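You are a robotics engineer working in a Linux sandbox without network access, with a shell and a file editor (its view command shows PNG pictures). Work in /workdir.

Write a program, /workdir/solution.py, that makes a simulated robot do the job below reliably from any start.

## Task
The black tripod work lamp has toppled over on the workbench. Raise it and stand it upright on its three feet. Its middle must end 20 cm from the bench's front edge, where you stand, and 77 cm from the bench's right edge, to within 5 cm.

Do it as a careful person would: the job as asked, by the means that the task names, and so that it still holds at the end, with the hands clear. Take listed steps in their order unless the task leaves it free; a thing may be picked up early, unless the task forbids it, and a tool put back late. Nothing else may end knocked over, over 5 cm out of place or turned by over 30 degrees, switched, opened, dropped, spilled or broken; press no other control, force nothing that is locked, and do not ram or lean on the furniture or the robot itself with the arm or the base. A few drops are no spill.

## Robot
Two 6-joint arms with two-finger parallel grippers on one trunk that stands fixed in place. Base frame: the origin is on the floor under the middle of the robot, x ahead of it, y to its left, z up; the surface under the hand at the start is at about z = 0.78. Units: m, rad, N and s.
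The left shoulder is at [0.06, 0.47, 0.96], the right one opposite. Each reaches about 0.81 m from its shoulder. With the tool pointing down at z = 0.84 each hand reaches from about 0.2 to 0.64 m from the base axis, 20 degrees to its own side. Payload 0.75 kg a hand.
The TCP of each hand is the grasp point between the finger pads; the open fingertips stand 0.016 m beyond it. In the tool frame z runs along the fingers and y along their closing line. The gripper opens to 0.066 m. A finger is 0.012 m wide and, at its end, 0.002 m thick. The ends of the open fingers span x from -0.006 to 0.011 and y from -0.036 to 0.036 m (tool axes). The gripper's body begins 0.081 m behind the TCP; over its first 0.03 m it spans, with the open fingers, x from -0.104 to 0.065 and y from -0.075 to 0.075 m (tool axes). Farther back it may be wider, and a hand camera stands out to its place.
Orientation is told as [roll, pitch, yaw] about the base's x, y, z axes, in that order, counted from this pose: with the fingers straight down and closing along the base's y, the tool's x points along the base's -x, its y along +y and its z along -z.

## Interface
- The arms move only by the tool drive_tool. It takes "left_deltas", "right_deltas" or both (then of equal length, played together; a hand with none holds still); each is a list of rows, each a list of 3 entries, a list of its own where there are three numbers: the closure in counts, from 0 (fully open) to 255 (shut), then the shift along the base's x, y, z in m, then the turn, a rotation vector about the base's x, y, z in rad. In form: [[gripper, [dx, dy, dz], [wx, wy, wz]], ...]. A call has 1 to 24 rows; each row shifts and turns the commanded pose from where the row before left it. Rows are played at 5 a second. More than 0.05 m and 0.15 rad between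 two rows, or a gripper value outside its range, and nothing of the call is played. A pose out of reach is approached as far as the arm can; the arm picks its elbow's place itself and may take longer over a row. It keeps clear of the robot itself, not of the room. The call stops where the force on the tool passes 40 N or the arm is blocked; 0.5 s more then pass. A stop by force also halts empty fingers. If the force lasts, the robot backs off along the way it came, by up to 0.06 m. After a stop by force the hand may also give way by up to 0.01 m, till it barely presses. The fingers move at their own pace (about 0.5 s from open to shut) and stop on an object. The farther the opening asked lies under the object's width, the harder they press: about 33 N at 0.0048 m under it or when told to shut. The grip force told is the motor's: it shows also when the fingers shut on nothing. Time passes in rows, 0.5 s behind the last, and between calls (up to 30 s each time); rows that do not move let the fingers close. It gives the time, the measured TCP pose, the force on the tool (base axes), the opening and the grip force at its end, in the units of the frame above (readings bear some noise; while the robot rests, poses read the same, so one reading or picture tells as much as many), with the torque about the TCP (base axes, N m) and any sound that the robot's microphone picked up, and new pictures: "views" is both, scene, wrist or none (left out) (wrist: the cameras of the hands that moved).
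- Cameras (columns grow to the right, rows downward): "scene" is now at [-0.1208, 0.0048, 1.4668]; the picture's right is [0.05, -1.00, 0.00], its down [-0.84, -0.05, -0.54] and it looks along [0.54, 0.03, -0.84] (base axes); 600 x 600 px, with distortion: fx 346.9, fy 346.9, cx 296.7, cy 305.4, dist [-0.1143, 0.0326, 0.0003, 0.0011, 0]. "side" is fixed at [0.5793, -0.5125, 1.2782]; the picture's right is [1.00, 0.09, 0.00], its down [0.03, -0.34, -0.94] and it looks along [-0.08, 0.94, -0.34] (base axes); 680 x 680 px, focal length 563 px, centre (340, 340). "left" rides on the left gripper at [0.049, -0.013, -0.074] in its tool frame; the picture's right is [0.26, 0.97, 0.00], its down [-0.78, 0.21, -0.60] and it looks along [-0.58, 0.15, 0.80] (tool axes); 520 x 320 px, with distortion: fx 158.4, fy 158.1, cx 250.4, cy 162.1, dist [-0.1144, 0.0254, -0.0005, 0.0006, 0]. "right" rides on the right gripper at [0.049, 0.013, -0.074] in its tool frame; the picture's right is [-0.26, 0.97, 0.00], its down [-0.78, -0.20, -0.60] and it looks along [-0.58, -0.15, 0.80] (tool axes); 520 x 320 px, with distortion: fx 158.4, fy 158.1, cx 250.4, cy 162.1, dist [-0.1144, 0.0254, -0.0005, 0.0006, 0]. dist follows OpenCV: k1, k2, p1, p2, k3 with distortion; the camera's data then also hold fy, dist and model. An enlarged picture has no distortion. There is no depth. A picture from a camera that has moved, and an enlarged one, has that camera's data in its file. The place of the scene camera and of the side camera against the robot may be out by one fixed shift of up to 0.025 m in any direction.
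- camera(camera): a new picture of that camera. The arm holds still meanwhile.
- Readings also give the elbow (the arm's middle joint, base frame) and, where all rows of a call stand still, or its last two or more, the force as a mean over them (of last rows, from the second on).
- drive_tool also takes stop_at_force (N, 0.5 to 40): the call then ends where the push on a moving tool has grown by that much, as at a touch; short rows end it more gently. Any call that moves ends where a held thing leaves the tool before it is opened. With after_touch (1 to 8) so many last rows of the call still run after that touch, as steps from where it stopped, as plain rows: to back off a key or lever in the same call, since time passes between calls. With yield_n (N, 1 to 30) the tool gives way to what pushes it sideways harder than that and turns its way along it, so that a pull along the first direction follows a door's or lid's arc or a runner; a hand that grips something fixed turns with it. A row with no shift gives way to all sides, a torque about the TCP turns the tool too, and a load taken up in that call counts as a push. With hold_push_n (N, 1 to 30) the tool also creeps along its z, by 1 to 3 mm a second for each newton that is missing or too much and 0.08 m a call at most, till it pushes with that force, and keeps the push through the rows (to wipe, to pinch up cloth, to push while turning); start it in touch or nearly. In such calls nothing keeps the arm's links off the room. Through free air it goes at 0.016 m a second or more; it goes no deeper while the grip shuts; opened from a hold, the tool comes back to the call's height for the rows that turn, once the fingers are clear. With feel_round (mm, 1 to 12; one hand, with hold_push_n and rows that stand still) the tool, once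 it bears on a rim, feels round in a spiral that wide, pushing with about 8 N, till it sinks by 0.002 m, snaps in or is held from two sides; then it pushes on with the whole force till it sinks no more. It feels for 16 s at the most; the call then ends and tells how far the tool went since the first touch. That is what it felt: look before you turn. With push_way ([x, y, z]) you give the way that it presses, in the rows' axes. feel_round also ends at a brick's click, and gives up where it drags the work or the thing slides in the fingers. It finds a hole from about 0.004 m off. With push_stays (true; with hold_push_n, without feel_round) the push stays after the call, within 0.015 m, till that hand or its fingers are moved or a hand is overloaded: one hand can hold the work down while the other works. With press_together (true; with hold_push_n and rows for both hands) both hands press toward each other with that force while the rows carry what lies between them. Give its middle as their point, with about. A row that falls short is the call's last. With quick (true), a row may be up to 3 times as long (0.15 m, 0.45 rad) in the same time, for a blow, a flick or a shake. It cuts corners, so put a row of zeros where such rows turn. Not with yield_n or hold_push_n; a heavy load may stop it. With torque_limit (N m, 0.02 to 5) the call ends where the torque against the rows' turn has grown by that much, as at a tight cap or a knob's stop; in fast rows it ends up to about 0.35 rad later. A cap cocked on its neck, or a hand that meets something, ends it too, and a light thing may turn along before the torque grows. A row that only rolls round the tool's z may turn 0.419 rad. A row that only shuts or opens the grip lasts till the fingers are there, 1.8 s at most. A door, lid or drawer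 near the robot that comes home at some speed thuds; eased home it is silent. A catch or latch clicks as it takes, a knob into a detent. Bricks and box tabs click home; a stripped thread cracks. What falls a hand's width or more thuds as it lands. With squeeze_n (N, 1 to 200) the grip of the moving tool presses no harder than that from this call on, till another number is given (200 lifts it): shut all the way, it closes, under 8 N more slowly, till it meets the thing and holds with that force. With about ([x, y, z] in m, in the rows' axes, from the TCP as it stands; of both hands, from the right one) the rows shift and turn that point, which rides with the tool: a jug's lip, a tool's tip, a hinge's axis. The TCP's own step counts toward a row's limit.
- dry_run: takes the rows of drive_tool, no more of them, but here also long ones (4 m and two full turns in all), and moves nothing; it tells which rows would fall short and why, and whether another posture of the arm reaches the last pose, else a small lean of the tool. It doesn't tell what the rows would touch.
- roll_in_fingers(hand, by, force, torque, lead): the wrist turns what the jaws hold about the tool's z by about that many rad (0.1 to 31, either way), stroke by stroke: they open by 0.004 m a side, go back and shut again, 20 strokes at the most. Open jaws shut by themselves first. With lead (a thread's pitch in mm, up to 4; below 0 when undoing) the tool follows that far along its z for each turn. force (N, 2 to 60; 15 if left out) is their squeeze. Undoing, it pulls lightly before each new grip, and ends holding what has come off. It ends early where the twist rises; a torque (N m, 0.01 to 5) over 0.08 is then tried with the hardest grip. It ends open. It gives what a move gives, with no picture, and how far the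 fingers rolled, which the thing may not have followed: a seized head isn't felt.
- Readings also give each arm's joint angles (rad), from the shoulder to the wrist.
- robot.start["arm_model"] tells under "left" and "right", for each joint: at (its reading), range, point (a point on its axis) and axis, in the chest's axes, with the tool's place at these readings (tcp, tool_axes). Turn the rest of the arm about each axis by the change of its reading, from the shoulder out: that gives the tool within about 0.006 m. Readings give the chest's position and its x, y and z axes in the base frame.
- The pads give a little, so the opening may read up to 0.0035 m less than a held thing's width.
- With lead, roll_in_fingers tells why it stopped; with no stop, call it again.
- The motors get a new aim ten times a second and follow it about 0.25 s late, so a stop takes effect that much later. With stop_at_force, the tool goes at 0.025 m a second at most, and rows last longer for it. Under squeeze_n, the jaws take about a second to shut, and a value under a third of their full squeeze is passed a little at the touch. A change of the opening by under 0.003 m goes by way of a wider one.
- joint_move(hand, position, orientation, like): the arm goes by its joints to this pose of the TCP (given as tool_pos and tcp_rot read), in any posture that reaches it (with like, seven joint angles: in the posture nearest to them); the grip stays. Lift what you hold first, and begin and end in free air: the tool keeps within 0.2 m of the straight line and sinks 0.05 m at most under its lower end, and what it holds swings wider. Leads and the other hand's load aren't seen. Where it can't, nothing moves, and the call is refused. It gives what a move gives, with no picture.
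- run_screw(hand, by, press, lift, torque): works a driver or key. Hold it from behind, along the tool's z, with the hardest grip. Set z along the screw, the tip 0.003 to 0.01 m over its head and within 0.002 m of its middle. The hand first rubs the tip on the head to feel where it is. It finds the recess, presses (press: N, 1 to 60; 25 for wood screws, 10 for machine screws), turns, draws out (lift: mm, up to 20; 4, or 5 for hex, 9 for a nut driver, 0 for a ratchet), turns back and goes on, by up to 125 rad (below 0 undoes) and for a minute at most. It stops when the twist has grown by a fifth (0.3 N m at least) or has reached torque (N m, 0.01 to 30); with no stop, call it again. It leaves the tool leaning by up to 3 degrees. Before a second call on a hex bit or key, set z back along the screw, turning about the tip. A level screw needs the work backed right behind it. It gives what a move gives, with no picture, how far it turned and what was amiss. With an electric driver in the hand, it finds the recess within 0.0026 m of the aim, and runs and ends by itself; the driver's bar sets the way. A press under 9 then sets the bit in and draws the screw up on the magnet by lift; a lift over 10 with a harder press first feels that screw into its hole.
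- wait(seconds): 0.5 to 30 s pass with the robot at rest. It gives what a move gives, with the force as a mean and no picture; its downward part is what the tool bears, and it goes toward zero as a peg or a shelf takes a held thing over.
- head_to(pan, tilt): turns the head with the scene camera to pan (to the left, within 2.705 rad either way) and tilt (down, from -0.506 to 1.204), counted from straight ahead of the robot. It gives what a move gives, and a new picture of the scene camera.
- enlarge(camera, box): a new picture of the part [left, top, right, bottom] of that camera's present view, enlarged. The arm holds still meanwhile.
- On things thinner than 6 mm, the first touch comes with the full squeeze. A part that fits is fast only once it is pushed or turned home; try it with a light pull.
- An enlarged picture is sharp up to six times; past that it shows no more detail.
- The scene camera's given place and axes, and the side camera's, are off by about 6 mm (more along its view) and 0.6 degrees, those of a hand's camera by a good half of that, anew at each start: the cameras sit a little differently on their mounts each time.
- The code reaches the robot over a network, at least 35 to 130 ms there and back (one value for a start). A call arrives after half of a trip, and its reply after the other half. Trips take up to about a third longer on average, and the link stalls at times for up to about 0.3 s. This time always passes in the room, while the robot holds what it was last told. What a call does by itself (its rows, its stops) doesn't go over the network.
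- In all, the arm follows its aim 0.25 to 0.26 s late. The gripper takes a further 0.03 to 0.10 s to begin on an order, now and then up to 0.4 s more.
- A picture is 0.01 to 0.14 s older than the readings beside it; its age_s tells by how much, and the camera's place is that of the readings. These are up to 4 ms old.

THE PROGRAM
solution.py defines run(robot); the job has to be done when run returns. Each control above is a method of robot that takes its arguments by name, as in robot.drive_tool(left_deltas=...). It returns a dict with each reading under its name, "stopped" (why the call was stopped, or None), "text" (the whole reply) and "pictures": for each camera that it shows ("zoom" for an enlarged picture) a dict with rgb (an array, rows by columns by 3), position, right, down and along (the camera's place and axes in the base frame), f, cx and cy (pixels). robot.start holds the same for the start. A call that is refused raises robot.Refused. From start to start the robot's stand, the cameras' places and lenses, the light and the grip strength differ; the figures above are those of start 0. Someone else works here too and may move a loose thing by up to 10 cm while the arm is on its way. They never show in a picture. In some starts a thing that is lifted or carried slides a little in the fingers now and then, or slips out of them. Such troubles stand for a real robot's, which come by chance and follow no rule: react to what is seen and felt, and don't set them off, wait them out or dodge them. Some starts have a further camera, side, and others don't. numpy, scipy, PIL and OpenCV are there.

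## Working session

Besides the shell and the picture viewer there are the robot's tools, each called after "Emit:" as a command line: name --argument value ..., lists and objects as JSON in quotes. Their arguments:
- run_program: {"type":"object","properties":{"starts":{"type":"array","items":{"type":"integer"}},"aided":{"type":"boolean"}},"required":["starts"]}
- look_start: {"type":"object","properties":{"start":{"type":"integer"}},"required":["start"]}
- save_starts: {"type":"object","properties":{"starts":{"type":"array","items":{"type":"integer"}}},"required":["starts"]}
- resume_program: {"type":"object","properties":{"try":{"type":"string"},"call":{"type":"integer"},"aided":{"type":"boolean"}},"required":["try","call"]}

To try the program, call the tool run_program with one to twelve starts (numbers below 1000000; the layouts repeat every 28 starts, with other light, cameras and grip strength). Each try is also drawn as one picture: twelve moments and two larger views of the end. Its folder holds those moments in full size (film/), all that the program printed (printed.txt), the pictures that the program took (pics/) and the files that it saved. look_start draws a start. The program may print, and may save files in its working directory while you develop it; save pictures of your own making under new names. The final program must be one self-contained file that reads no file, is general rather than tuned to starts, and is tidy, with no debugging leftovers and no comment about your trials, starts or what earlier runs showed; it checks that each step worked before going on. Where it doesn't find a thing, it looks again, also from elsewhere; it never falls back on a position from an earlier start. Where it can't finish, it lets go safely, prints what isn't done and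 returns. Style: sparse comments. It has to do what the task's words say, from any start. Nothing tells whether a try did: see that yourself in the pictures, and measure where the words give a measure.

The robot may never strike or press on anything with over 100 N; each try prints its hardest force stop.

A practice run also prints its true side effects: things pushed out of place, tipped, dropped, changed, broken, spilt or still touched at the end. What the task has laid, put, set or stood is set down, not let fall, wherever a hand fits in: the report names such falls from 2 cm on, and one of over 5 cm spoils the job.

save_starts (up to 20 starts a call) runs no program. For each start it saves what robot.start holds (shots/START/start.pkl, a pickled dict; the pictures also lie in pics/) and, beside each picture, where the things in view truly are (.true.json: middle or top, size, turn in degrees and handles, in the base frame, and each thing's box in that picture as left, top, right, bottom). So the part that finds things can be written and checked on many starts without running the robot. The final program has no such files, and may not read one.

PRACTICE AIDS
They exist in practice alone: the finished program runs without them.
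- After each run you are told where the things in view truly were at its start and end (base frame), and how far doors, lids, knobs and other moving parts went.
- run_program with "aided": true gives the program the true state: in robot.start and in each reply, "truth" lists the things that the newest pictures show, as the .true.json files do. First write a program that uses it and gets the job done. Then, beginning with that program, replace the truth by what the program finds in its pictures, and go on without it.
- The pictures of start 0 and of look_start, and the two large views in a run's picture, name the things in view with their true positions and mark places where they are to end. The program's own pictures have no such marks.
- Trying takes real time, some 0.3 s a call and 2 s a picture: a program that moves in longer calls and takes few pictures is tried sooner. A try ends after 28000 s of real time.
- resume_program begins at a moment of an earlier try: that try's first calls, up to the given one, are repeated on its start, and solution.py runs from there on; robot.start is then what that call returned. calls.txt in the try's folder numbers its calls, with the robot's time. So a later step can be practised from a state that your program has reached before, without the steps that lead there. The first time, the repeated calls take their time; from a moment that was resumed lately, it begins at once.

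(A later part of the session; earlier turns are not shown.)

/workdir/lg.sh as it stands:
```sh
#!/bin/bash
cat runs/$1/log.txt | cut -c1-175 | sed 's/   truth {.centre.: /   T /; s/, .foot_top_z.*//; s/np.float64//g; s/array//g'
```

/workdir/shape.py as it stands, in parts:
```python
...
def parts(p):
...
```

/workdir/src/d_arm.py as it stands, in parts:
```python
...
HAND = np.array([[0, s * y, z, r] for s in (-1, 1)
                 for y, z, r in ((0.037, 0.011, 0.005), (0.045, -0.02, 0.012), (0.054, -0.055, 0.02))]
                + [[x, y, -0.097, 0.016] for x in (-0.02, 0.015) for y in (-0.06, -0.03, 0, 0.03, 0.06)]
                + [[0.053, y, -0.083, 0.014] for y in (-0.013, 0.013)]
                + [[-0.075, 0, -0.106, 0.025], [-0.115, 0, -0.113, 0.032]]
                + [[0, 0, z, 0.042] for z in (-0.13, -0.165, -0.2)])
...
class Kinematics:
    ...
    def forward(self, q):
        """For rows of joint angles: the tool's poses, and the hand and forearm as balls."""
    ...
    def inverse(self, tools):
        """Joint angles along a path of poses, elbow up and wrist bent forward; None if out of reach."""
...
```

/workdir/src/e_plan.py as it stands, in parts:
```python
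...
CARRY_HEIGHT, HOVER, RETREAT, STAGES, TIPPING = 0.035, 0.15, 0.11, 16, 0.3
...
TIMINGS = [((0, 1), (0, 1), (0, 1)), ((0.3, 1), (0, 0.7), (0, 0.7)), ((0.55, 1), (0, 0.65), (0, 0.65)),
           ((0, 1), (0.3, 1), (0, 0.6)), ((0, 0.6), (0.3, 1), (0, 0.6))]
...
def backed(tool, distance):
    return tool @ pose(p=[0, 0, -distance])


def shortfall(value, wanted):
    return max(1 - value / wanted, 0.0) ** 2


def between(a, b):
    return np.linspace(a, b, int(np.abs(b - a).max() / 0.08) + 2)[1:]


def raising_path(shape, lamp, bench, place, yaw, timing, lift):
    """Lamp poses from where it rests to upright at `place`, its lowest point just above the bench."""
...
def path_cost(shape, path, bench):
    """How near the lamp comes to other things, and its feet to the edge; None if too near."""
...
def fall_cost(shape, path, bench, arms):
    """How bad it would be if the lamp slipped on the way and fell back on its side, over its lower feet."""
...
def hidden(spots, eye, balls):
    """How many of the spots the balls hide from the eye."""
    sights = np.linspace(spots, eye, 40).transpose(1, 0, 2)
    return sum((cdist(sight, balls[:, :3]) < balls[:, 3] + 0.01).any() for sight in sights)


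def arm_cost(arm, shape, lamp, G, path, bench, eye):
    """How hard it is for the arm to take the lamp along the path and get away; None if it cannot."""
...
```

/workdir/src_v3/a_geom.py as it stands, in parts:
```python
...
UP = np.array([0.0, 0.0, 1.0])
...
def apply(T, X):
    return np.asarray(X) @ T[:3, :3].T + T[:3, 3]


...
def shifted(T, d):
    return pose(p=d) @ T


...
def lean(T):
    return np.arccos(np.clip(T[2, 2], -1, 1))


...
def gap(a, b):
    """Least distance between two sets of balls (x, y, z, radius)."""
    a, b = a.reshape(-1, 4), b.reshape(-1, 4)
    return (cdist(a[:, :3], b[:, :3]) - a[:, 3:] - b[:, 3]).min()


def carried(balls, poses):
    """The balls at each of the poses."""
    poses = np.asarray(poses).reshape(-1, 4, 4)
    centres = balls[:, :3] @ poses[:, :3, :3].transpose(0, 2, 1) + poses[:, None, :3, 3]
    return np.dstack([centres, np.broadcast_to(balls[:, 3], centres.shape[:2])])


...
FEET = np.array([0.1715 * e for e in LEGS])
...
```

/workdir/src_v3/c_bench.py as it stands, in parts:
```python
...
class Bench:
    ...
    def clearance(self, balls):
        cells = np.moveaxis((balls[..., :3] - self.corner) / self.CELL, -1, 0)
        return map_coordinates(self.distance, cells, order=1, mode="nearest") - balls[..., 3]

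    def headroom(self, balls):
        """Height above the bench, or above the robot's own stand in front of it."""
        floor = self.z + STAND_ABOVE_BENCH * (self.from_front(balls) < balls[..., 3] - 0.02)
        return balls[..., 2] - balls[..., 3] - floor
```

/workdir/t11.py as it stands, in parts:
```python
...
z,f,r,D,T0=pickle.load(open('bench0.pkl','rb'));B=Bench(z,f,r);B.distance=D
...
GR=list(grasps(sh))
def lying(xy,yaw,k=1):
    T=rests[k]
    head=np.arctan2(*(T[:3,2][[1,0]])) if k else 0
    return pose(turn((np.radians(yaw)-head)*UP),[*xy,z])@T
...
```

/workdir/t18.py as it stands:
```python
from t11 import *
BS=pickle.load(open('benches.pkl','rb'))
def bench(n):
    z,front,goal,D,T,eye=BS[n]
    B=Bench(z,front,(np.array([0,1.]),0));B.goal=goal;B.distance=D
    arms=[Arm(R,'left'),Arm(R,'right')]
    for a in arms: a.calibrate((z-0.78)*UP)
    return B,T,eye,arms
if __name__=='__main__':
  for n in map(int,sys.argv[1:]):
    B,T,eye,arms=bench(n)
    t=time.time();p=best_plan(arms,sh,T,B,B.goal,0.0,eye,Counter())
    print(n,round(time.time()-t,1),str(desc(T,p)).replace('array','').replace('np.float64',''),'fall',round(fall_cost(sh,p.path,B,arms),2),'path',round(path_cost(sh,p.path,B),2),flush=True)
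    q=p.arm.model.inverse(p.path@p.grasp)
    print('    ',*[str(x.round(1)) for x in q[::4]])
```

```bash
cd /workdir && ./lg.sh 016_start16 | cut -c1-170 | sed -n 1,115p
```

```text
  t 1.8 l [0.333 0.5   1.156] err [ 3.  0. -4.] [-1.  1.  0.] lead [-3. -0.  4.] [ 1. -1. -0.] F [ -2.  -1. -10.] w 0.0659 q [-0.1 -0.2  1.5  0.   1.9 -0.1] 
  t 5.0 r [ 0.328 -0.498  1.167] err [-2.  2.  7.] [ 1. -0.  0.] lead [ 2. -2. -7.] [-1.  0. -0.] F [-10.   1. -12.] w 0.066 q [-0.1 -0.2  1.5  0.   1.9 -0.1] 
search 6.5 [0.495 0.232 0.871] 97.0
   T [0.525, 0.194, 0.856], 'yaw': 1.0, 'tilt': 98
look [1.  0.8 0.8 0.7 0.7 1.  1.  0.5 0.6] 7.2 hub [0.493 0.232 0.874] d [-2. -0.  2.] [ 0. -0.  0.] lean 97.4 head 0.0 0 [ 1.1 -0.1  0.1] low 0.799
bench 0.7994969481077262 (([ 0.9999913 , -0.00417019]), (0.17185803100068484)) (([0.01181102, 0.99993025]), (-0.651420691966359)) [0.37233746 0.1
miss inf
plan ('left', 58) [0.372 0.114] 0.0 [ 0.24 -0.47 -0.85] 0.9659258262890682 [ 0.84  0.48 -0.26] [[0.25, -0.01], [0.53, 0.1], [0.29, 0.28]]
  way 24 0.114 0.24
  t 21.6 l [0.452 0.305 1.008] err [-6.  2. 10.] [-1.  1. -1.] lead [ 2. -2. -6.] [ 0. -1.  0.] F [2. 1. 7.] w 0.0659 q [ 0.2  0.   1.9  0.6  0.9 -2. ] 
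   T [0.525, 0.194, 0.856], 'yaw': 1.0, 'tilt': 98
look [1.  0.8 0.8 0.8 0.6 1.  1.  0.6 0.5] 7.0 hub [0.493 0.232 0.874] d [0. 0. 0.] [0. 0. 0.] lean 97.4 head 0.0 0 [ 2.  -0.1  0.4] low 0.0
 wrist [0.6 1.  0.  0.5 0.  0.5 1.  0.  0. ] 3.6 hub [0.498 0.237 0.864] d [  5.   5. -10.] [ 1.  1. -5.] lean 96.3 head 0.0 0 [ 1.7 -0.   0.3] low -0.016
   off [ 18.   3. 167.] [3. 1. 4.]
  t 25.8 l [0.478 0.281 0.933] err [-3.  1. -6.] [-0.  1.  0.] lead [ 5. -4.  1.] [ 0. -2.  0.] F [-13.   4.   1.] w 0.0659 q [ 0.2  0.3  1.8  0.6  0.8 -2.1] 
 wrist [0.4 1.  0.  0.4 0.1 0.1 1.  0.  0. ] 3.0 hub [0.499 0.236 0.866] d [ 1. -0.  2.] [-0.  0. -0.] lean 96.7 head 0.0 0 [ 1.4 -0.   0.3] low -0.012
   off [-2.  8. 85.] [-1. -0.  0.]
  t 28.0 l [0.492 0.259 0.902] err [0. 1. 0.] [0. 0. 0.] lead [ 5. -4.  0.] [-0. -2.  0.] F [-13.   5.   2.] w 0.0659 q [ 0.3  0.4  1.8  0.6  0.7 -2.1] 
 wrist [0.  1.  0.2 0.6 0.1 0.  1.  0.  0. ] 2.9 hub [0.501 0.236 0.866] d [ 2. -0. -0.] [-0. -0. -0.] lean 96.8 head 0.0 0 [ 1.2 -0.   0.2] low -0.012
   off [ 0.  2. 46.] [-0. -0.  0.]
  t 30.0 l [0.498 0.244 0.876] err [-1. -0. -0.] [-0. -0. -0.] lead [ 7. -4.  0.] [ 0. -2.  1.] F [-13.   5.   4.] w 0.0659 q [ 0.3  0.4  1.8  0.7  0.7 -2.2] 
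 wrist [0.  0.6 0.1 0.5 0.  0.  0.9 0.  0. ] 2.1 hub [0.502 0.236 0.867] d [ 1. -0.  1.] [-0.  0. -0.] lean 96.8 head 0.0 0 [ 1.  -0.   0.2] low -0.011
   off [ 1.  2. 15.] [ 0.  0. -0.]
  t 32.0 l [0.503 0.236 0.864] err [-0. -1.  0.] [-0. -0. -0.] lead [ 7. -3.  0.] [ 0. -1.  1.] F [-13.   6.   4.] w 0.0659 q [ 0.3  0.5  1.8  0.7  0.6 -2.2] 
 wrist [ 0.   0.1  0.3 -0.1  0.   0.   0.5  0.   0. ] 0.9 hub [0.503 0.236 0.867] d [1. 0. 0.] [-0. -0. -0.] lean 97.2 head 0.0 0 [ 0.9 -0.   0.2] low -0.009
   T [0.525, 0.194, 0.856], 'yaw': 1.0, 'tilt': 98
look [1.  0.8 0.8 0.8 0.6 1.  0.7 0.1 0.5] 6.4 hub [0.493 0.232 0.874] d [-0.  0. -0.] [-0.  0.  0.] lean 97.4 head 0.0 0 [ 1.5 -0.1  0.1] low 0.0
   off [ 1. -0.  0.] [ 0.  0. -0.]
  t 37.7 l [0.505 0.236 0.863] err [ 2. -1. -1.] [0. 0. 0.] lead [ 5. -3.  1.] [-0. -1.  1.] F [-16.   6.   1.] w 0.0393 q [ 0.3  0.5  1.7  0.7  0.7 -2.1] 
   T [0.525, 0.194, 0.856], 'yaw': 1.0, 'tilt': 98
look [1.  0.8 0.8 0.8 0.7 1.  0.1 0.1 0.5] 5.8 hub [0.492 0.232 0.874] d [-0.  0.  0.] [0. 0. 0.] lean 97.4 head 0.0 0 [ 2.  -0.2  0.1] low 0.0
 shift [-0.0113 -0.0028  0.0271]
  t 40.4 l [0.487 0.236 0.876] err [ -7.   3. -34.] [ 1.  4. -0.] lead [12. -5. 35.] [-1. -5.  1.] F [  0.  -0. -20.] w 0.0392 q [ 0.3  0.5  1.7  0.6  0.7 -2. ] 
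   T [0.518, 0.195, 0.861], 'yaw': 0.0, 'tilt': 98
look [1.  0.8 1.  0.6 0.9 1.  0.4 0.1 0.6] 6.3 hub [0.486 0.233 0.88 ] d [ 0. -1.  1.] [-1. -1. -0.] lean 98.0 head 0.0 0 [ 2.4 -0.3  0. ] low 0.002
  t 43.2 l [0.489 0.235 0.915] err [ 2. -1.  1.] [-0. -0.  0.] lead [10. -5. 34.] [-1. -5.  1.] F [  2.   0. -19.] w 0.0392 q [ 0.3  0.4  1.7  0.5  0.8 -2. ] 
   T [0.521, 0.194, 0.9], 'yaw': 1.0, 'tilt': 99
look [1.  1.  1.  0.1 0.7 1.  0.4 0.  0.6] 5.8 hub [0.488 0.232 0.919] d [-0. -1. -0.] [-0.  0. -0.] lean 98.3 head 0.0 0 [ 2.7 -0.5 -0. ] low 0.042
  t 46.9 l [0.467 0.208 0.988] err [ 6. -2. -1.] [ 0.  0. -2.] lead [ 4. -3. 35.] [-2. -5.  0.] F [  2.  -1. -16.] w 0.0392 q [ 0.6  0.3  1.6 -0.1  1.  -1.6] 
   T [0.488, 0.158, 0.958], 'yaw': -58.0, 'tilt': 74
look [0.9 1.  1.  1.  0.9 1.  0.  0.1 0.1] 6.0 hub [0.461 0.195 0.992] d [-4. -8.  3.] [-1.  1. -1.] lean 73.9 head 0.0 0 [ 2.4 -0.3  0. ] low 0.039
  t 50.6 l [0.434 0.186 1.059] err [ 2. -4. 13.] [-1. -1. -2.] lead [ 2.  1. 22.] [-2. -4. -0.] F [ -3.   6. -13.] w 0.0392 q [ 0.8  0.3  1.4 -0.6  1.3 -1.4] 
   T [0.452, 0.138, 1.011], 'yaw': -88.0, 'tilt': 50
look [0.9 1.  1.  0.4 0.5 1.  0.  0.  0.6] 5.4 hub [0.424 0.17  1.059] d [-3. -5.  2.] [-0.  1. -0.] lean 49.3 head 0.0 0 [ 2.6 -0.7 -0.3] low 0.05
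  t 54.3 l [0.403 0.166 1.084] err [ 1.  0. 16.] [-2. -1. -2.] lead [1. 0. 6.] [ 0. -3. -0.] F [-1.  5. -4.] w 0.0392 q [ 1.1  0.3  1.4 -0.9  1.5 -1.3] 
   T [0.423, 0.126, 1.022], 'yaw': -100.0, 'tilt': 26
look [1.  0.8 1.  0.6 0.3 1.  0.  0.2 0.5] 5.1 hub [0.391 0.148 1.078] d [-1. -3.  2.] [0. 0. 0.] lean 25.5 head 0.0 0 [ 2.9 -0.5 -0. ] low 0.05
  t 58.0 l [0.369 0.139 1.051] err [ 0.  1. -0.] [-0.  0. -0.] lead [ 1. -1.  6.] [ 0. -3. -1.] F [ 1. -2. -1.] w 0.0392 q [ 1.2  0.5  1.5 -1.3  1.7 -1.2] 
   T [0.396, 0.114, 0.978], 'yaw': -106.0, 'tilt': 1
look [1.  0.  0.9 0.  0.1 0.  0.  0.5 0.1] 2.6 hub [0.357 0.115 1.033] d [ -2. -10.  -4.] [ 3. -1.  2.] lean 2.7 head 0.0 0 [ 2.9 -0.8 -0.3] low 0.023
  t 62.9 l [0.37  0.145 1.03 ] err [ -1.  -3. -13.] [ 3. -0.  0.] lead [ 2.  2. 20.] [-2. -2. -1.] F [  5. -16. -10.] w 0.0392 q [ 1.2  0.5  1.6 -1.3  1.6 -1.1] 
   T [0.395, 0.12, 0.957], 'yaw': -107.0, 'tilt': 1
look [0.9 0.  1.  0.  0.  0.  0.1 0.1 0.3] 2.4 hub [0.371 0.12  1.003] d [14. -2. -9.] [1. 4. 0.] lean 4.8 head 0.0 0 [ 2.9 -1.  -0.7] low -0.011
  t 68.7 l [0.359 0.148 1.046] err [ 2. -2. -6.] [ 0.  1. -0.] lead [-0.  4. 25.] [-2. -4. -1.] F [  7. -20. -12.] w 0.0392 q [ 1.2  0.4  1.7 -1.3  1.6 -1. ] 
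   T [0.385, 0.12, 0.976], 'yaw': -107.0, 'tilt': 4
look [0.9 0.2 1.  0.  0.  0.2 0.1 0.2 0.2] 2.7 hub [0.376 0.117 1.008] d [ 16.  -5. -13.] [2. 4. 1.] lean 5.7 head 0.0 0 [ 3.  -1.1 -0.8] low -0.011
  t 73.5 l [0.339 0.157 1.065] err [1. 0. 2.] [ 0. -0. -0.] lead [-1.  4. 23.] [-3. -3. -1.] F [  6. -20. -13.] w 0.0392 q [ 1.3  0.4  1.7 -1.3  1.7 -0.9] 
   T [0.368, 0.127, 0.997], 'yaw': -108.0, 'tilt': 9
look [1.  0.1 0.5 0.1 0.1 0.  0.  0.1 0.2] 2.2 hub [0.341 0.132 1.04 ] d [-18.   8.  11.] [-2. -3. -1.] lean 4.3 head 0.0 0 [ 2.6 -0.9 -0.4] low 0.027
  t 79.2 l [0.353 0.155 1.069] err [-4.  6. 16.] [-2. -2.  0.] lead [ 3. -3.  7.] [-1. -2. -1.] F [-8. 17. -6.] w 0.0392 q [ 1.3  0.4  1.7 -1.3  1.7 -1. ] 
   T [0.383, 0.125, 1.0], 'yaw': -107.0, 'tilt': 7
look [1.  0.1 1.  0.  0.  0.1 0.2 0.4 0.1] 2.9 hub [0.339 0.138 1.056] d [-16.   8.  13.] [-3. -4. -1.] lean 7.2 head 0.0 0 [ 2.7 -0.7 -0.3] low 0.035
  t 82.2 l [0.354 0.153 1.046] err [ 1. -2.  5.] [-0.  0.  0.] lead [ 2. -1.  2.] [-0. -2. -1.] F [ 1. -1. -1.] w 0.0392 q [ 1.3  0.4  1.7 -1.3  1.6 -0.9] 
  t 83.2 l [0.354 0.153 1.039] err [ 0.  0. -0.] [ 0.  0. -0.] lead [ 2. -1.  3.] [-0. -2. -1.] F [ 1. -3. -1.] w 0.0392 q [ 1.3  0.4  1.7 -1.3  1.6 -0.9] 
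  t 84.1 l [0.355 0.152 1.036] err [ 1. -1.  4.] [ 0. -0. -0.] lead [ 1.  0. -2.] [-0. -2. -1.] F [ 1. -5.  5.] w 0.0392 q [ 1.3  0.4  1.7 -1.3  1.6 -0.9] 
  t 85.1 l [0.355 0.15  1.035] err [ 1. -2.  5.] [ 0. -0. -1.] lead [ 1.  2. -7.] [-1. -1.  0.] F [ 2. -9.  8.] w 0.0392 q [ 1.3  0.4  1.7 -1.3  1.6 -0.9] 
  t 86.0 l [0.355 0.147 1.033] err [-0. -3.  5.] [ 0. -1. -1.] lead [  1.   5. -12.] [-1. -1.  1.] F [  2. -10.  13.] w 0.0398 q [ 1.3  0.4  1.7 -1.3  1.6 -0.9] 
  t 87.0 l [0.353 0.149 1.028] err [-2.  2. -4.] [1. 2. 0.] lead [ 2. -2.  4.] [-1. -2. -0.] F [-1.  6. -2.] w 0.0394 q [ 1.3  0.4  1.7 -1.3  1.6 -0.9] 
   T [0.381, 0.122, 0.958], 'yaw': -106.0, 'tilt': 4
look [1.  0.2 1.  0.  0.  0.1 0.6 0.1 0.2] 3.1 hub [0.339 0.133 1.016] d [0. 0. 0.] [1. 1. 1.] lean 4.4 head 0.0 0 [ 2.7 -0.6 -0.1] low 0.002
  t 89.2 l [0.371 0.14  1.035] err [-2.  1. -4.] [0. 1. 0.] lead [ 4. -2.  8.] [-1. -2. -1.] F [-6. 17. -5.] w 0.0394 q [ 1.2  0.5  1.6 -1.3  1.6 -1.1] 
   T [0.398, 0.115, 0.963], 'yaw': -106.0, 'tilt': 1
look [1.  0.  1.  0.  0.  0.  0.  0.5 0.1] 2.6 hub [0.359 0.117 1.017] d [ 3. -8. -6.] [ 3. -1.  1.] lean 2.6 head 0.0 0 [ 2.8 -0.7 -0.4] low 0.008
  t 94.3 l [0.372 0.143 1.026] err [  2.  -5. -18.] [2. 1. 0.] lead [ 3.  3. 25.] [-3. -3. -1.] F [  6. -20. -14.] w 0.0394 q [ 1.2  0.5  1.6 -1.3  1.6 -1.1] 
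   T [0.397, 0.117, 0.954], 'yaw': -106.0, 'tilt': 2
look [1.  0.  0.9 0.  0.  0.  0.  0.5 0.1] 2.5 hub [0.361 0.119 1.006] d [ 1. -0. -2.] [ 0. -0.  0.] lean 2.7 head 0.0 0 [ 3.  -0.7 -0.7] low -0.0
  t 98.9 l [0.371 0.148 1.045] err [ 1. -1. -0.] [-0.  0.  0.] lead [ 2.  4. 26.] [-3. -3. -1.] F [  7. -21. -11.] w 0.0394 q [ 1.2  0.4  1.6 -1.3  1.6 -1.1] 
   T [0.396, 0.12, 0.974], 'yaw': -107.0, 'tilt': 4
look [0.9 0.  1.  0.  0.  0.1 0.1 0.4 0.2] 2.7 hub [0.366 0.118 1.016] d [  7.  -6. -10.] [3. 1. 1.] lean 2.5 head 0.0 0 [ 3.2 -0.6 -0.5] low 0.01
  t 103.8 l [0.365 0.157 1.057] err [1. 2. 3.] [-0.  0.  0.] lead [ 1.  2. 23.] [-3. -3. -1.] F [  7. -20. -12.] w 0.0394 q [ 1.2  0.3  1.7 -1.3  1.6 -1. ] 
   T [0.389, 0.127, 0.987], 'yaw': -108.0, 'tilt': 6
look [1.  0.3 1.  0.3 0.  0.  0.2 0.4 0.2] 3.5 hub [0.351 0.141 1.045] d [-9. 15. 16.] [-5.  0. -3.] lean 5.7 head 0.0 0 [ 3.4 -0.5 -0.2] low 0.028
  t 106.7 l [0.363 0.159 1.049] err [-1.  2. 12.] [-2. -0. -0.] lead [ 2. -0. 11.] [-1. -3. -1.] F [  2. -10.  -4.] w 0.0394 q [ 1.2  0.3  1.7 -1.3  1.5 -1. ] 
  t 107.7 l [0.363 0.16  1.046] err [-0.  1.  5.] [-1. -0. -0.] lead [ 2. -1.  6.] [-0. -2. -1.] F [ 0. -2. -1.] w 0.0394 q [ 1.2  0.3  1.7 -1.3  1.5 -1. ] 
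  t 108.6 l [0.363 0.16  1.041] err [-0.  0.  1.] [-0. -0. -0.] lead [ 2. -1.  5.] [-0. -2. -1.] F [ 0. -2.  0.] w 0.0394 q [ 1.2  0.4  1.8 -1.3  1.5 -0.9] 
  t 109.6 l [0.363 0.159 1.037] err [-0. -1.  4.] [ 0. -0. -0.] lead [ 3. -0.  1.] [-0. -2. -1.] F [ 0. -6.  2.] w 0.0394 q [ 1.2  0.4  1.8 -1.3  1.5 -0.9] 
  t 110.5 l [0.364 0.158 1.036] err [ 1. -2.  6.] [ 1. -0. -1.] lead [ 1.  1. -5.] [-1. -1.  0.] F [ 1. -6.  8.] w 0.0394 q [ 1.2  0.4  1.8 -1.3  1.5 -0.9] 
  t 111.5 l [0.365 0.155 1.034] err [ 1. -3.  5.] [ 0. -0. -1.] lead [  1.   4. -10.] [-1. -1.  1.] F [ 3. -9. 12.] w 0.0394 q [ 1.2  0.4  1.8 -1.3  1.5 -0.9] 
  t 112.6 l [0.363 0.156 1.031] err [-2.  1. -3.] [1. 1. 0.] lead [ 2. -1.  3.] [-1. -1. -0.] F [-2.  5. -1.] w 0.0394 q [ 1.2  0.4  1.8 -1.3  1.5 -0.9] 
   T [0.386, 0.125, 0.961], 'yaw': -109.0, 'tilt': 7
look [1.  0.  0.9 0.5 0.  0.  0.3 0.1 0.2] 3.0 hub [0.349 0.14  1.019] d [ 1.  0. -0.] [-0.  2.  1.] lean 6.5 head 0.0 0 [ 3.2 -0.3 -0. ] low 0.001
  t 114.9 l [0.368 0.141 1.033] err [-3.  2. -7.] [-0.  2.  0.] lead [ 4. -2. 11.] [-0. -3. -1.] F [-6. 18. -5.] w 0.0394 q [ 1.2  0.5  1.6 -1.3  1.6 -1.1] 
   T [0.394, 0.116, 0.961], 'yaw': -105.0, 'tilt': 1
look [1.  0.  1.  0.  0.  0.  0.1 0.6 0.1] 2.7 hub [0.356 0.117 1.015] d [ 0. -8. -4.] [ 3. -2.  1.] lean 2.6 head 0.0 0 [ 3.4 -0.4 -0.3] low 0.007
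  t 118.7 l [0.374 0.143 1.027] err [  2.  -5. -16.] [2. 1. 0.] lead [ 3.  2. 26.] [-3. -3. -1.] F [  7. -20. -12.] w 0.0394 q [ 1.2  0.5  1.6 -1.3  1.6 -1.1] 
   T [0.398, 0.117, 0.955], 'yaw': -106.0, 'tilt': 2
look [1.  0.  1.  0.  0.  0.  0.1 0.1 0.2] 2.5 hub [0.379 0.119 1.   ] d [ 19.  -1. -10.] [0. 5. 0.] lean 6.4 head 0.0 0 [ 3.3 -0.5 -0.6] low -0.02
  t 123.9 l [0.353 0.148 1.053] err [ 2. -2.  0.] [ 0.  0. -0.] lead [ 0.  4. 26.] [-3. -3. -1.] F [  8. -19. -13.] w 0.0394 q [ 1.3  0.4  1.7 -1.3  1.6 -1. ] 
   T [0.381, 0.121, 0.983], 'yaw': -107.0, 'tilt': 5
look [1.  0.1 0.9 0.1 0.  0.  0.1 0.4 0.1] 2.6 hub [0.353 0.116 1.022] d [-7. -7. -5.] [ 3. -3.  1.] lean 3.8 head 0.0 0 [ 3.3 -0.4 -0.8] low 0.008
  t 129.3 l [0.359 0.157 1.06 ] err [-1. -1.  4.] [-0. -1.  0.] lead [ 2.  4. 22.] [-3. -2. -1.] F [  6. -19. -12.] w 0.0394 q [ 1.2  0.3  1.7 -1.3  1.6 -1. ] 
   T [0.385, 0.127, 0.991], 'yaw': -108.0, 'tilt': 7
look [1.  0.  0.7 0.5 0.  0.  0.2 0.5 0.1] 3.0 hub [0.344 0.141 1.048] d [-14.  18.  17.] [-6. -2. -2.] lean 6.6 head 0.0 0 [ 2.8 -0.4 -0.7] low 0.027
  t 135.1 l [0.359 0.161 1.053] err [-0.  4. 12.] [-1. -0.  0.] lead [ 2.  1. 10.] [-1. -2. -1.] F [  2. -10.  -5.] w 0.0394 q [ 1.2  0.3  1.8 -1.3  1.6 -0.9] 
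  t 136.0 l [0.359 0.162 1.051] err [-0.  1.  5.] [-1. -0.  0.] lead [ 2. -0.  5.] [-1. -2. -1.] F [ 1. -5. -2.] w 0.0394 q [ 1.2  0.3  1.8 -1.3  1.6 -0.9] 
  t 137.0 l [0.359 0.163 1.046] err [-0.  1.  2.] [-0. -0. -0.] lead [ 2. -1.  3.] [-0. -2. -1.] F [ 0. -1. -1.] w 0.0394 q [ 1.2  0.3  1.8 -1.3  1.5 -0.9] 
  t 138.0 l [0.359 0.162 1.041] err [ 0. -1.  2.] [ 0.  0. -0.] lead [ 2. -0.  1.] [-0. -2. -1.] F [ 0. -4.  4.] w 0.0395 q [ 1.2  0.4  1.8 -1.3  1.5 -0.9] 
  t 139.0 l [0.359 0.159 1.04 ] err [ 1. -3.  6.] [ 1. -0. -1.] lead [ 1.  2. -5.] [-1. -1.  0.] F [ 2. -6.  7.] w 0.0396 q [ 1.2  0.4  1.8 -1.3  1.5 -0.9] 
  t 140.0 l [0.36  0.158 1.039] err [ 1. -1.  6.] [ 0. -0. -1.] lead [  1.   4. -10.] [-1. -1.  1.] F [ 3. -9. 12.] w 0.0395 q [ 1.2  0.4  1.8 -1.3  1.5 -0.9] 
  t 140.9 l [0.358 0.159 1.036] err [-2.  1. -3.] [1. 1. 0.] lead [ 2. -1.  3.] [-1. -1. -0.] F [-3. 11. -2.] w 0.0393 q [ 1.2  0.4  1.8 -1.3  1.5 -0.9] 
   T [0.384, 0.129, 0.967], 'yaw': -107.0, 'tilt': 7
look [1.  0.  0.7 0.6 0.1 0.  0.4 0.1 0.1] 3.0 hub [0.343 0.143 1.024] d [-0.  1. -1.] [0. 0. 2.] lean 6.9 head 0.0 0 [ 2.7 -0.3 -0.3] low 0.001
TROUBLE the lamp does not come to stand level
   T [0.384, 0.129, 0.967], 'yaw': -107.0, 'tilt': 7
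look [1.  0.1 0.6 0.6 0.1 0.  0.3 0.1 0.1] 2.9 hub [0.343 0.143 1.023] d [-0. -1. -0.] [ 0. -0.  0.] lean 6.8 head 0.0 0 [ 2.5 -0.2 -0.1] low 0.001
```

View /workdir/runs/016_start16/film.png

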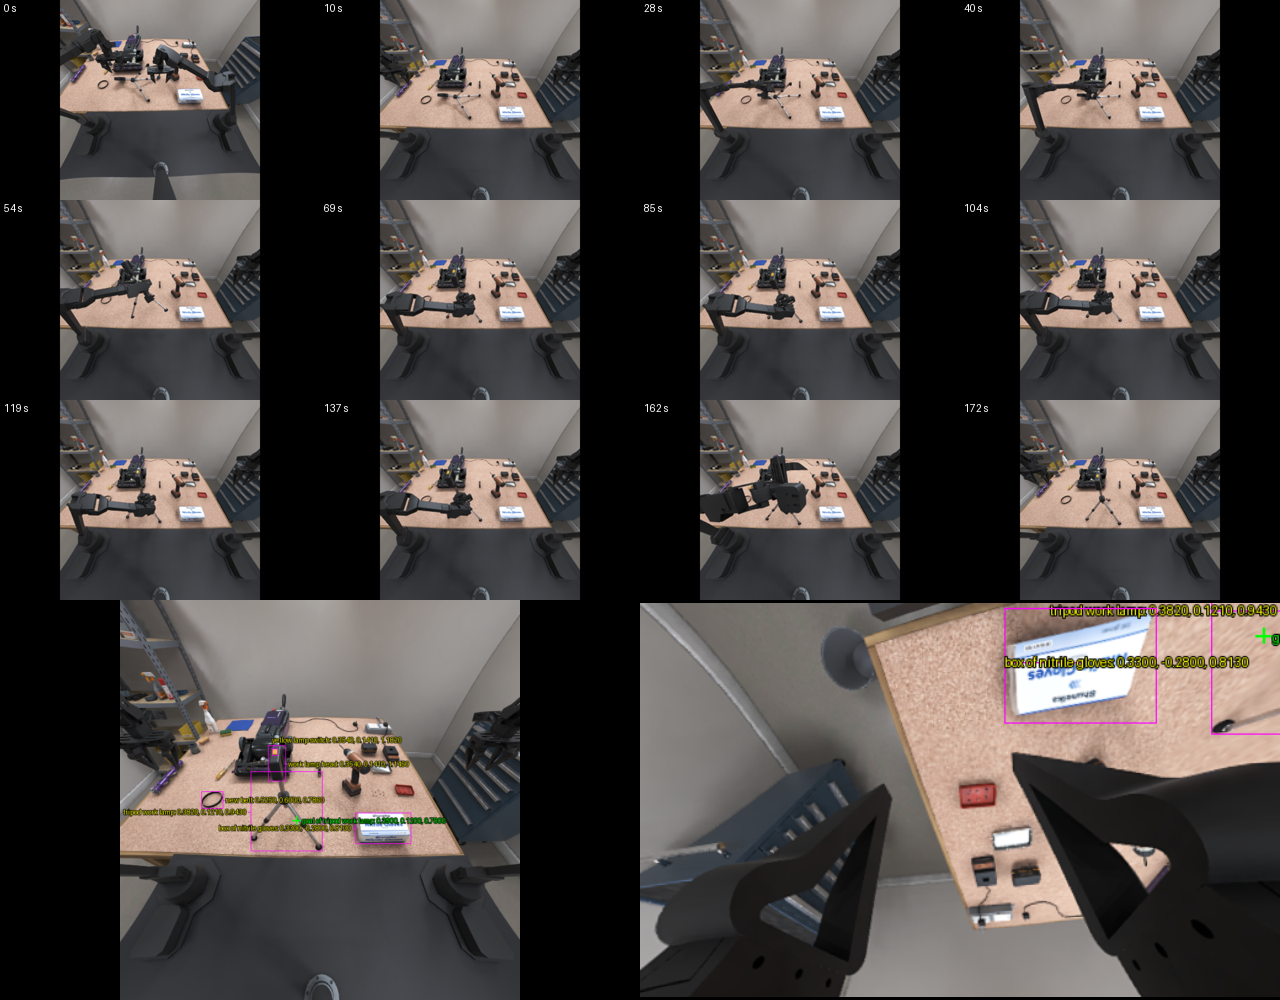

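```bash
cd /workdir && cat > t19.py <<'E'
from t18 import *
def breakdown(arm, shape, lamp, G, path, bench, eye):
    model, landing = arm.model, shifted(path[-1], -CARRY_HEIGHT * UP)
    q = model.inverse([*(backed(lamp @ G, d) for d in (HOVER, HOVER / 2, 0)), *(path @ G), landing @ G, backed(landing @ G, RETREAT)])
    margin = model.margin(q)
    if margin < 0.05: return None
    balls = model.forward(q)[1]
    above, beside = bench.headroom(balls).min(), bench.clearance(balls).min()
    forearm = min(gap(a[len(HAND):], b) for a, b in zip(balls[3:], carried(shape.balls, path)))
    if min(above, beside, forearm) < 0.01: return None
    way_out = gap(model.forward(between(q[-1], model.inverse([arm.park])[0]))[1], carried(shape.balls, landing))
    spots=np.array([V.mean(0) for V in shape.parts[:9]])
    return np.array([2 * shortfall(margin, 0.5), shortfall(above, 0.04), shortfall(beside, 0.05) , shortfall(forearm, 0.04), 0.5 * shortfall(max(way_out, 0), 0.07), 0.4 * np.abs(np.diff(q, axis=0)).max()]),hidden(apply(landing, FEET), eye, balls[-2]),hidden(apply(landing, spots), eye, balls[-2])
for n in map(int,sys.argv[1:]):
    B,T,eye,arms=bench(n)
    paths=[]
    for (ti,timing), yaw in product(enumerate(TIMINGS), np.radians(np.arange(-180, 180, 10))):
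        path = raising_path(sh, T, B, B.goal, yaw, timing, 0)
        c = path_cost(sh, path, B)
        if c is not None: paths.append((c,fall_cost(sh,path,B,arms),ti,yaw,path))
    res=[];arm=arms[0]
    for k,(G,awk) in enumerate(GR):
        if arm.model.margin(arm.model.inverse([backed(T @ G, d) for d in (HOVER, HOVER / 2, 0)])) < 0.05: continue
        best=None
        for c,f,ti,yaw,path in paths:
            b=breakdown(arm,sh,T,G,path,B,eye)
            if b is None: continue
            tot=c+f+awk+b[0].sum()+0.05*abs(yaw)+0.05*b[2]**2
            if best is None or tot<best[0]: best=(tot,k,awk,c,f,ti,yaw,path,b)
        if best: res.append(best)
    print('start',n)
    for tot,k,awk,c,f,ti,yaw,path,b in sorted(res,key=lambda r:r[0])[:9]:
        G=GR[k][0]
        az=np.degrees(np.arctan2(path[:,1,2],path[:,0,2]));le=np.degrees([lean(x) for x in path])
        print(f'{tot:.2f} g{k} pitch {np.degrees(np.arcsin(G[2,2])):.0f} x{G[2,0]:.0f} awk {awk:.2f} path {c:.2f} fall {f:.2f} T{ti} yaw {np.degrees(yaw):.0f}',(T@G)[:3,2].round(2),(path[-1]@G)[:3,2].round(2),b[0].round(2),b[1:],[(int(l),int(a)) for l,a in zip(le[4::4],az[4::4]) if l>1])
E
export OMP_NUM_THREADS=1; (python3 t19.py 15 16 > o1.txt &  python3 t19.py 14 19 > o2.txt; wait); cat o1.txt o2.txt | sed 's/np.int64//g'
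```

```text
start 15
1.61 g57 pitch -15 x1 awk 0.26 path 0.51 fall 0.13 T2 yaw -50 [ 0.35 -0.49 -0.8 ] [ 0.96 -0.11 -0.26] [0.08 0.   0.   0.   0.25 0.13] ((1), (2)) [(59, 73), (22, 73)]
1.89 g56 pitch -15 x1 awk 0.26 path 0.51 fall 0.13 T2 yaw -50 [ 0.46 -0.51 -0.73] [ 0.94 -0.24 -0.26] [0.42 0.01 0.   0.   0.14 0.18] ((1), (2)) [(59, 73), (22, 73)]
2.06 g58 pitch -15 x1 awk 0.33 path 0.51 fall 0.21 T1 yaw -50 [ 0.24 -0.46 -0.85] [ 0.97  0.01 -0.26] [0.01 0.   0.   0.   0.39 0.13] ((1), (3)) [(62, 73), (27, 58)]
2.09 g4 pitch 0 x-1 awk 0.25 path 0.51 fall 0.13 T2 yaw -50 [ 0.44 -0.25 -0.86] [ 0.99 -0.12  0.  ] [0.64 0.   0.   0.   0.18 0.15] ((1), (2)) [(59, 73), (22, 73)]
2.11 g152 pitch -30 x1 awk 0.65 path 0.30 fall 0.04 T1 yaw -40 [ 0.14 -0.67 -0.73] [ 0.85  0.16 -0.5 ] [0.03 0.   0.   0.   0.5  0.11] ((0), (3)) [(62, 73), (27, 61)]
2.17 g151 pitch -30 x1 awk 0.65 path 0.30 fall 0.04 T1 yaw -40 [ 0.24 -0.69 -0.68] [ 0.86  0.05 -0.5 ] [0.09 0.   0.   0.   0.5  0.11] ((0), (3)) [(62, 73), (27, 61)]
2.43 g59 pitch -15 x1 awk 0.55 path 0.59 fall 0.13 T2 yaw -80 [ 0.13 -0.43 -0.89] [ 0.9  -0.36 -0.26] [0.6  0.   0.   0.   0.13 0.16] ((1), (2)) [(59, 73), (22, 73)]
2.72 g153 pitch -30 x1 awk 0.65 path 0.30 fall 0.04 T1 yaw -40 [ 0.04 -0.64 -0.77] [ 0.82  0.27 -0.5 ] [0.29 0.   0.   0.   0.5  0.11] ((0), (4)) [(62, 73), (27, 61)]
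2.90 g150 pitch -30 x1 awk 0.65 path 0.10 fall 0.00 T1 yaw -30 [ 0.33 -0.71 -0.62] [ 0.86  0.09 -0.5 ] [1.04 0.   0.   0.   0.5  0.12] ((0), (3)) [(62, 73), (27, 64)]
start 16
1.75 g51 pitch 0 x1 awk 0.00 path 0.52 fall 0.02 T2 yaw -50 [ 0.81 -0.32 -0.49] [ 0.79 -0.61 -0.  ] [0.63 0.06 0.   0.   0.04 0.23] ((1), (2)) [(59, 72), (22, 72)]
1.92 g58 pitch -15 x1 awk 0.33 path 0.40 fall 0.01 T2 yaw -90 [ 0.24 -0.47 -0.85] [ 0.74 -0.62 -0.26] [0.56 0.   0.   0.   0.12 0.23] ((1), (2)) [(59, 72), (22, 72)]
2.05 g57 pitch -15 x1 awk 0.26 path 0.58 fall 0.02 T2 yaw -80 [ 0.35 -0.49 -0.79] [ 0.77 -0.59 -0.26] [0.62 0.   0.   0.   0.1  0.2 ] ((1), (2)) [(59, 72), (22, 72)]
2.17 g105 pitch -15 x1 awk 0.26 path 0.22 fall 1.01 T4 yaw -110 [ 0.7  -0.55 -0.44] [-0.13 -0.96 -0.26] [0.31 0.06 0.   0.   0.   0.16] ((1), (1)) [(97, 26), (69, -19), (34, -37)]
2.22 g59 pitch -15 x1 awk 0.55 path 0.40 fall 0.52 T1 yaw -90 [ 0.13 -0.44 -0.89] [ 0.81 -0.52 -0.26] [0.23 0.   0.   0.   0.11 0.15] ((1), (2)) [(62, 72), (27, 46)]
2.30 g47 pitch 0 x1 awk 0.00 path 0.31 fall 0.00 T1 yaw -40 [ 0.91 -0.32 -0.25] [ 0.74 -0.68  0.  ] [1.15 0.38 0.   0.   0.06 0.15] ((1), (2)) [(62, 72), (27, 61)]
2.46 g152 pitch -30 x1 awk 0.65 path 0.31 fall 0.00 T1 yaw -40 [ 0.14 -0.67 -0.73] [ 0.85  0.15 -0.5 ] [0.06 0.   0.   0.   0.5  0.11] ((2), (4)) [(62, 72), (27, 61)]
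2.50 g151 pitch -30 x1 awk 0.65 path 0.11 fall 0.00 T1 yaw -30 [ 0.24 -0.7  -0.68] [ 0.85  0.19 -0.5 ] [0.28 0.   0.   0.   0.5  0.14] ((1), (4)) [(62, 72), (27, 64)]
2.54 g5 pitch 0 x1 awk 0.34 path 0.58 fall 0.02 T2 yaw -80 [ 0.45 -0.26 -0.86] [ 0.79 -0.61 -0.  ] [1.15 0.   0.   0.   0.03 0.15] ((1), (2)) [(59, 72), (22, 72)]
start 14
2.30 g57 pitch -15 x1 awk 0.26 path 0.32 fall 0.08 T1 yaw -40 [ 0.36 -0.5  -0.79] [ 0.97  0.03 -0.26] [0.3  0.   0.   0.   0.35 0.15] ((1), (4)) [(62, 72), (27, 61)]
2.31 g56 pitch -15 x1 awk 0.26 path 0.52 fall 0.10 T2 yaw -50 [ 0.46 -0.52 -0.72] [ 0.93 -0.26 -0.26] [0.84 0.01 0.   0.   0.11 0.23] ((1), (2)) [(60, 72), (22, 72)]
2.31 g4 pitch 0 x-1 awk 0.25 path 0.52 fall 0.10 T2 yaw -50 [ 0.45 -0.26 -0.85] [ 0.99 -0.14  0.  ] [0.68 0.   0.   0.   0.14 0.13] ((1), (3)) [(60, 72), (22, 72)]
2.44 g151 pitch -30 x1 awk 0.65 path 0.11 fall 0.00 T1 yaw -30 [ 0.24 -0.7  -0.67] [ 0.85  0.18 -0.5 ] [0.23 0.   0.   0.   0.5  0.12] ((1), (4)) [(62, 72), (27, 63)]
2.50 g58 pitch -15 x1 awk 0.33 path 0.58 fall 0.63 T1 yaw -80 [ 0.25 -0.47 -0.85] [ 0.83 -0.49 -0.26] [0.47 0.   0.   0.   0.07 0.14] ((1), (2)) [(62, 72), (27, 49)]
2.56 g51 pitch 0 x1 awk 0.00 path 0.52 fall 0.10 T2 yaw -50 [ 0.81 -0.32 -0.49] [ 0.79 -0.62  0.  ] [1.36 0.06 0.   0.   0.02 0.26] ((1), (2)) [(60, 72), (22, 72)]
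2.98 g5 pitch 0 x1 awk 0.34 path 0.58 fall 0.08 T2 yaw -80 [ 0.45 -0.26 -0.85] [ 0.79 -0.62  0.  ] [1.54 0.   0.   0.   0.01 0.16] ((1), (2)) [(60, 72), (22, 72)]
3.03 g150 pitch -30 x1 awk 0.65 path 0.00 fall 0.00 T1 yaw -20 [ 0.33 -0.72 -0.61] [ 0.84  0.22 -0.5 ] [0.91 0.   0.   0.   0.5  0.15] ((1), (4)) [(62, 72), (27, 66)]
3.24 g152 pitch -30 x1 awk 0.65 path 0.00 fall 0.12 T0 yaw -20 [ 0.14 -0.67 -0.72] [ 0.75  0.43 -0.5 ] [0.6 0.  0.  0.  0.5 0.1] ((1), (5)) [(73, 67), (48, 62), (24, 57)]
start 19
2.03 g58 pitch -15 x1 awk 0.33 path 0.59 fall 0.49 T1 yaw -80 [ 0.24 -0.47 -0.85] [ 0.84 -0.48 -0.26] [0.11 0.   0.   0.   0.11 0.14] ((1), (2)) [(62, 72), (27, 50)]
2.04 g51 pitch 0 x1 awk 0.00 path 0.51 fall 0.17 T2 yaw -50 [ 0.81 -0.32 -0.5 ] [ 0.8 -0.6  0. ] [0.77 0.08 0.   0.   0.03 0.24] ((1), (2)) [(60, 72), (22, 72)]
2.07 g57 pitch -15 x1 awk 0.26 path 0.59 fall 0.15 T2 yaw -80 [ 0.35 -0.49 -0.8 ] [ 0.77 -0.58 -0.26] [0.51 0.   0.   0.   0.09 0.19] ((1), (2)) [(60, 72), (22, 72)]
2.39 g151 pitch -30 x1 awk 0.65 path 0.10 fall 0.00 T1 yaw -30 [ 0.24 -0.7  -0.68] [ 0.84  0.2  -0.5 ] [0.17 0.   0.   0.   0.5  0.13] ((1), (4)) [(62, 72), (27, 64)]
2.39 g5 pitch 0 x1 awk 0.34 path 0.59 fall 0.15 T2 yaw -80 [ 0.44 -0.26 -0.86] [ 0.8 -0.6 -0. ] [1.   0.   0.   0.   0.03 0.15] ((1), (1)) [(60, 72), (22, 72)]
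2.42 g105 pitch -15 x1 awk 0.26 path 0.10 fall 1.56 T3 yaw -130 [ 0.7  -0.55 -0.45] [-0.44 -0.86 -0.26] [0.21 0.07 0.   0.   0.   0.11] ((0), (0)) [(97, 40), (69, 7), (34, -24)]
2.46 g59 pitch -15 x1 awk 0.55 path 0.41 fall 0.58 T1 yaw -90 [ 0.12 -0.44 -0.89] [ 0.82 -0.51 -0.26] [0.41 0.   0.   0.   0.09 0.15] ((1), (2)) [(62, 72), (27, 47)]
2.57 g47 pitch 0 x1 awk 0.00 path 0.30 fall 0.04 T1 yaw -40 [ 0.91 -0.32 -0.26] [ 0.74 -0.67  0.  ] [1.39 0.41 0.   0.   0.04 0.15] ((1), (2)) [(62, 72), (27, 61)]
2.67 g4 pitch 0 x-1 awk 0.25 path 0.51 fall 0.17 T2 yaw -50 [ 0.44 -0.26 -0.86] [ 0.99 -0.12 -0.  ] [1.   0.   0.   0.   0.35 0.14] ((1), (2)) [(60, 72), (22, 72)]
```

```bash
cd /workdir && cat > t20.py <<'E'
from t18 import *
import builtins
B,T0,eye,arms=bench(int(sys.argv[1]))
B.distance=B.distance*0+1
for a in arms: a.model.low[2]=0.5
arm=arms[0];model=arm.model
def best(T):
    paths=[]
    for timing, yaw in product(TIMINGS, np.radians(np.arange(-120, 130, 15))):
        path = raising_path(sh, T, B, B.goal, yaw, timing, 0)
        if path_cost(sh, path, B) is not None: paths.append(path)
    bq=0
    for G,awk in GR:
        q0=model.inverse([backed(T @ G, d) for d in (HOVER, HOVER / 2, 0)])
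        if model.margin(q0) < 0.05 or q0[:,2].min()<=bq or B.headroom(model.forward(q0)[1]).min()<0.01: continue
        for path in paths:
            if arm_cost(arm,sh,T,G,path,B,eye) is not None:
                bq=max(bq,model.inverse([T@G,*(path@G)])[:,2].min())
    return bq
z=B.z
import t11; t11.z=z
print(B.goal)
for xy in eval(sys.argv[2]):
    print(xy,round(np.hypot(xy[0]-0.06,xy[1]-0.47),2),[(az,float(round(best(lying(xy,az)),1))) for az in range(-90,31,15)],flush=True)
E
export OMP_NUM_THREADS=1; time (python3 t20.py 14 "[(0.5,0.22),(0.53,0.19),(0.56,0.16)]" > o1.txt &  python3 t20.py 14 "[(0.59,0.12),(0.61,0.06),(0.55,0.02)]" > o2.txt; wait); cat o1.txt o2.txt
```

```text
[0.434 0.112]
(0.5, 0.22) 0.51 [(-90, 2.1), (-75, 2.0), (-60, 1.9), (-45, 1.7), (-30, 1.4), (-15, 1.6), (0, 1.9), (15, 2.0), (30, 2.0)]
(0.53, 0.19) 0.55 [(-90, 2.0), (-75, 1.9), (-60, 1.7), (-45, 1.4), (-30, 1.2), (-15, 1.5), (0, 1.7), (15, 1.9), (30, 2.0)]
(0.56, 0.16) 0.59 [(-90, 1.8), (-75, 1.7), (-60, 1.5), (-45, 1.2), (-30, 0.8), (-15, 1.2), (0, 1.5), (15, 1.7), (30, 1.8)]
[0.434 0.112]
(0.59, 0.12) 0.64 [(-90, 1.6), (-75, 1.4), (-60, 1.1), (-45, 0.7), (-30, 0.0), (-15, 0.9), (0, 1.3), (15, 1.5), (30, 1.6)]
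(0.61, 0.06) 0.69 [(-90, 1.3), (-75, 1.0), (-60, 0.0), (-45, 0.0), (-30, 0.0), (-15, 0.0), (0, 1.0), (15, 1.2), (30, 1.4)]
(0.55, 0.02) 0.67 [(-90, 1.3), (-75, 1.1), (-60, 0.0), (-45, 0.0), (-30, 0.0), (-15, 0.9), (0, 1.2), (15, 1.4), (30, 1.5)]
real	0m47.296s
user	1m15.282s
sys	0m0.331s
```

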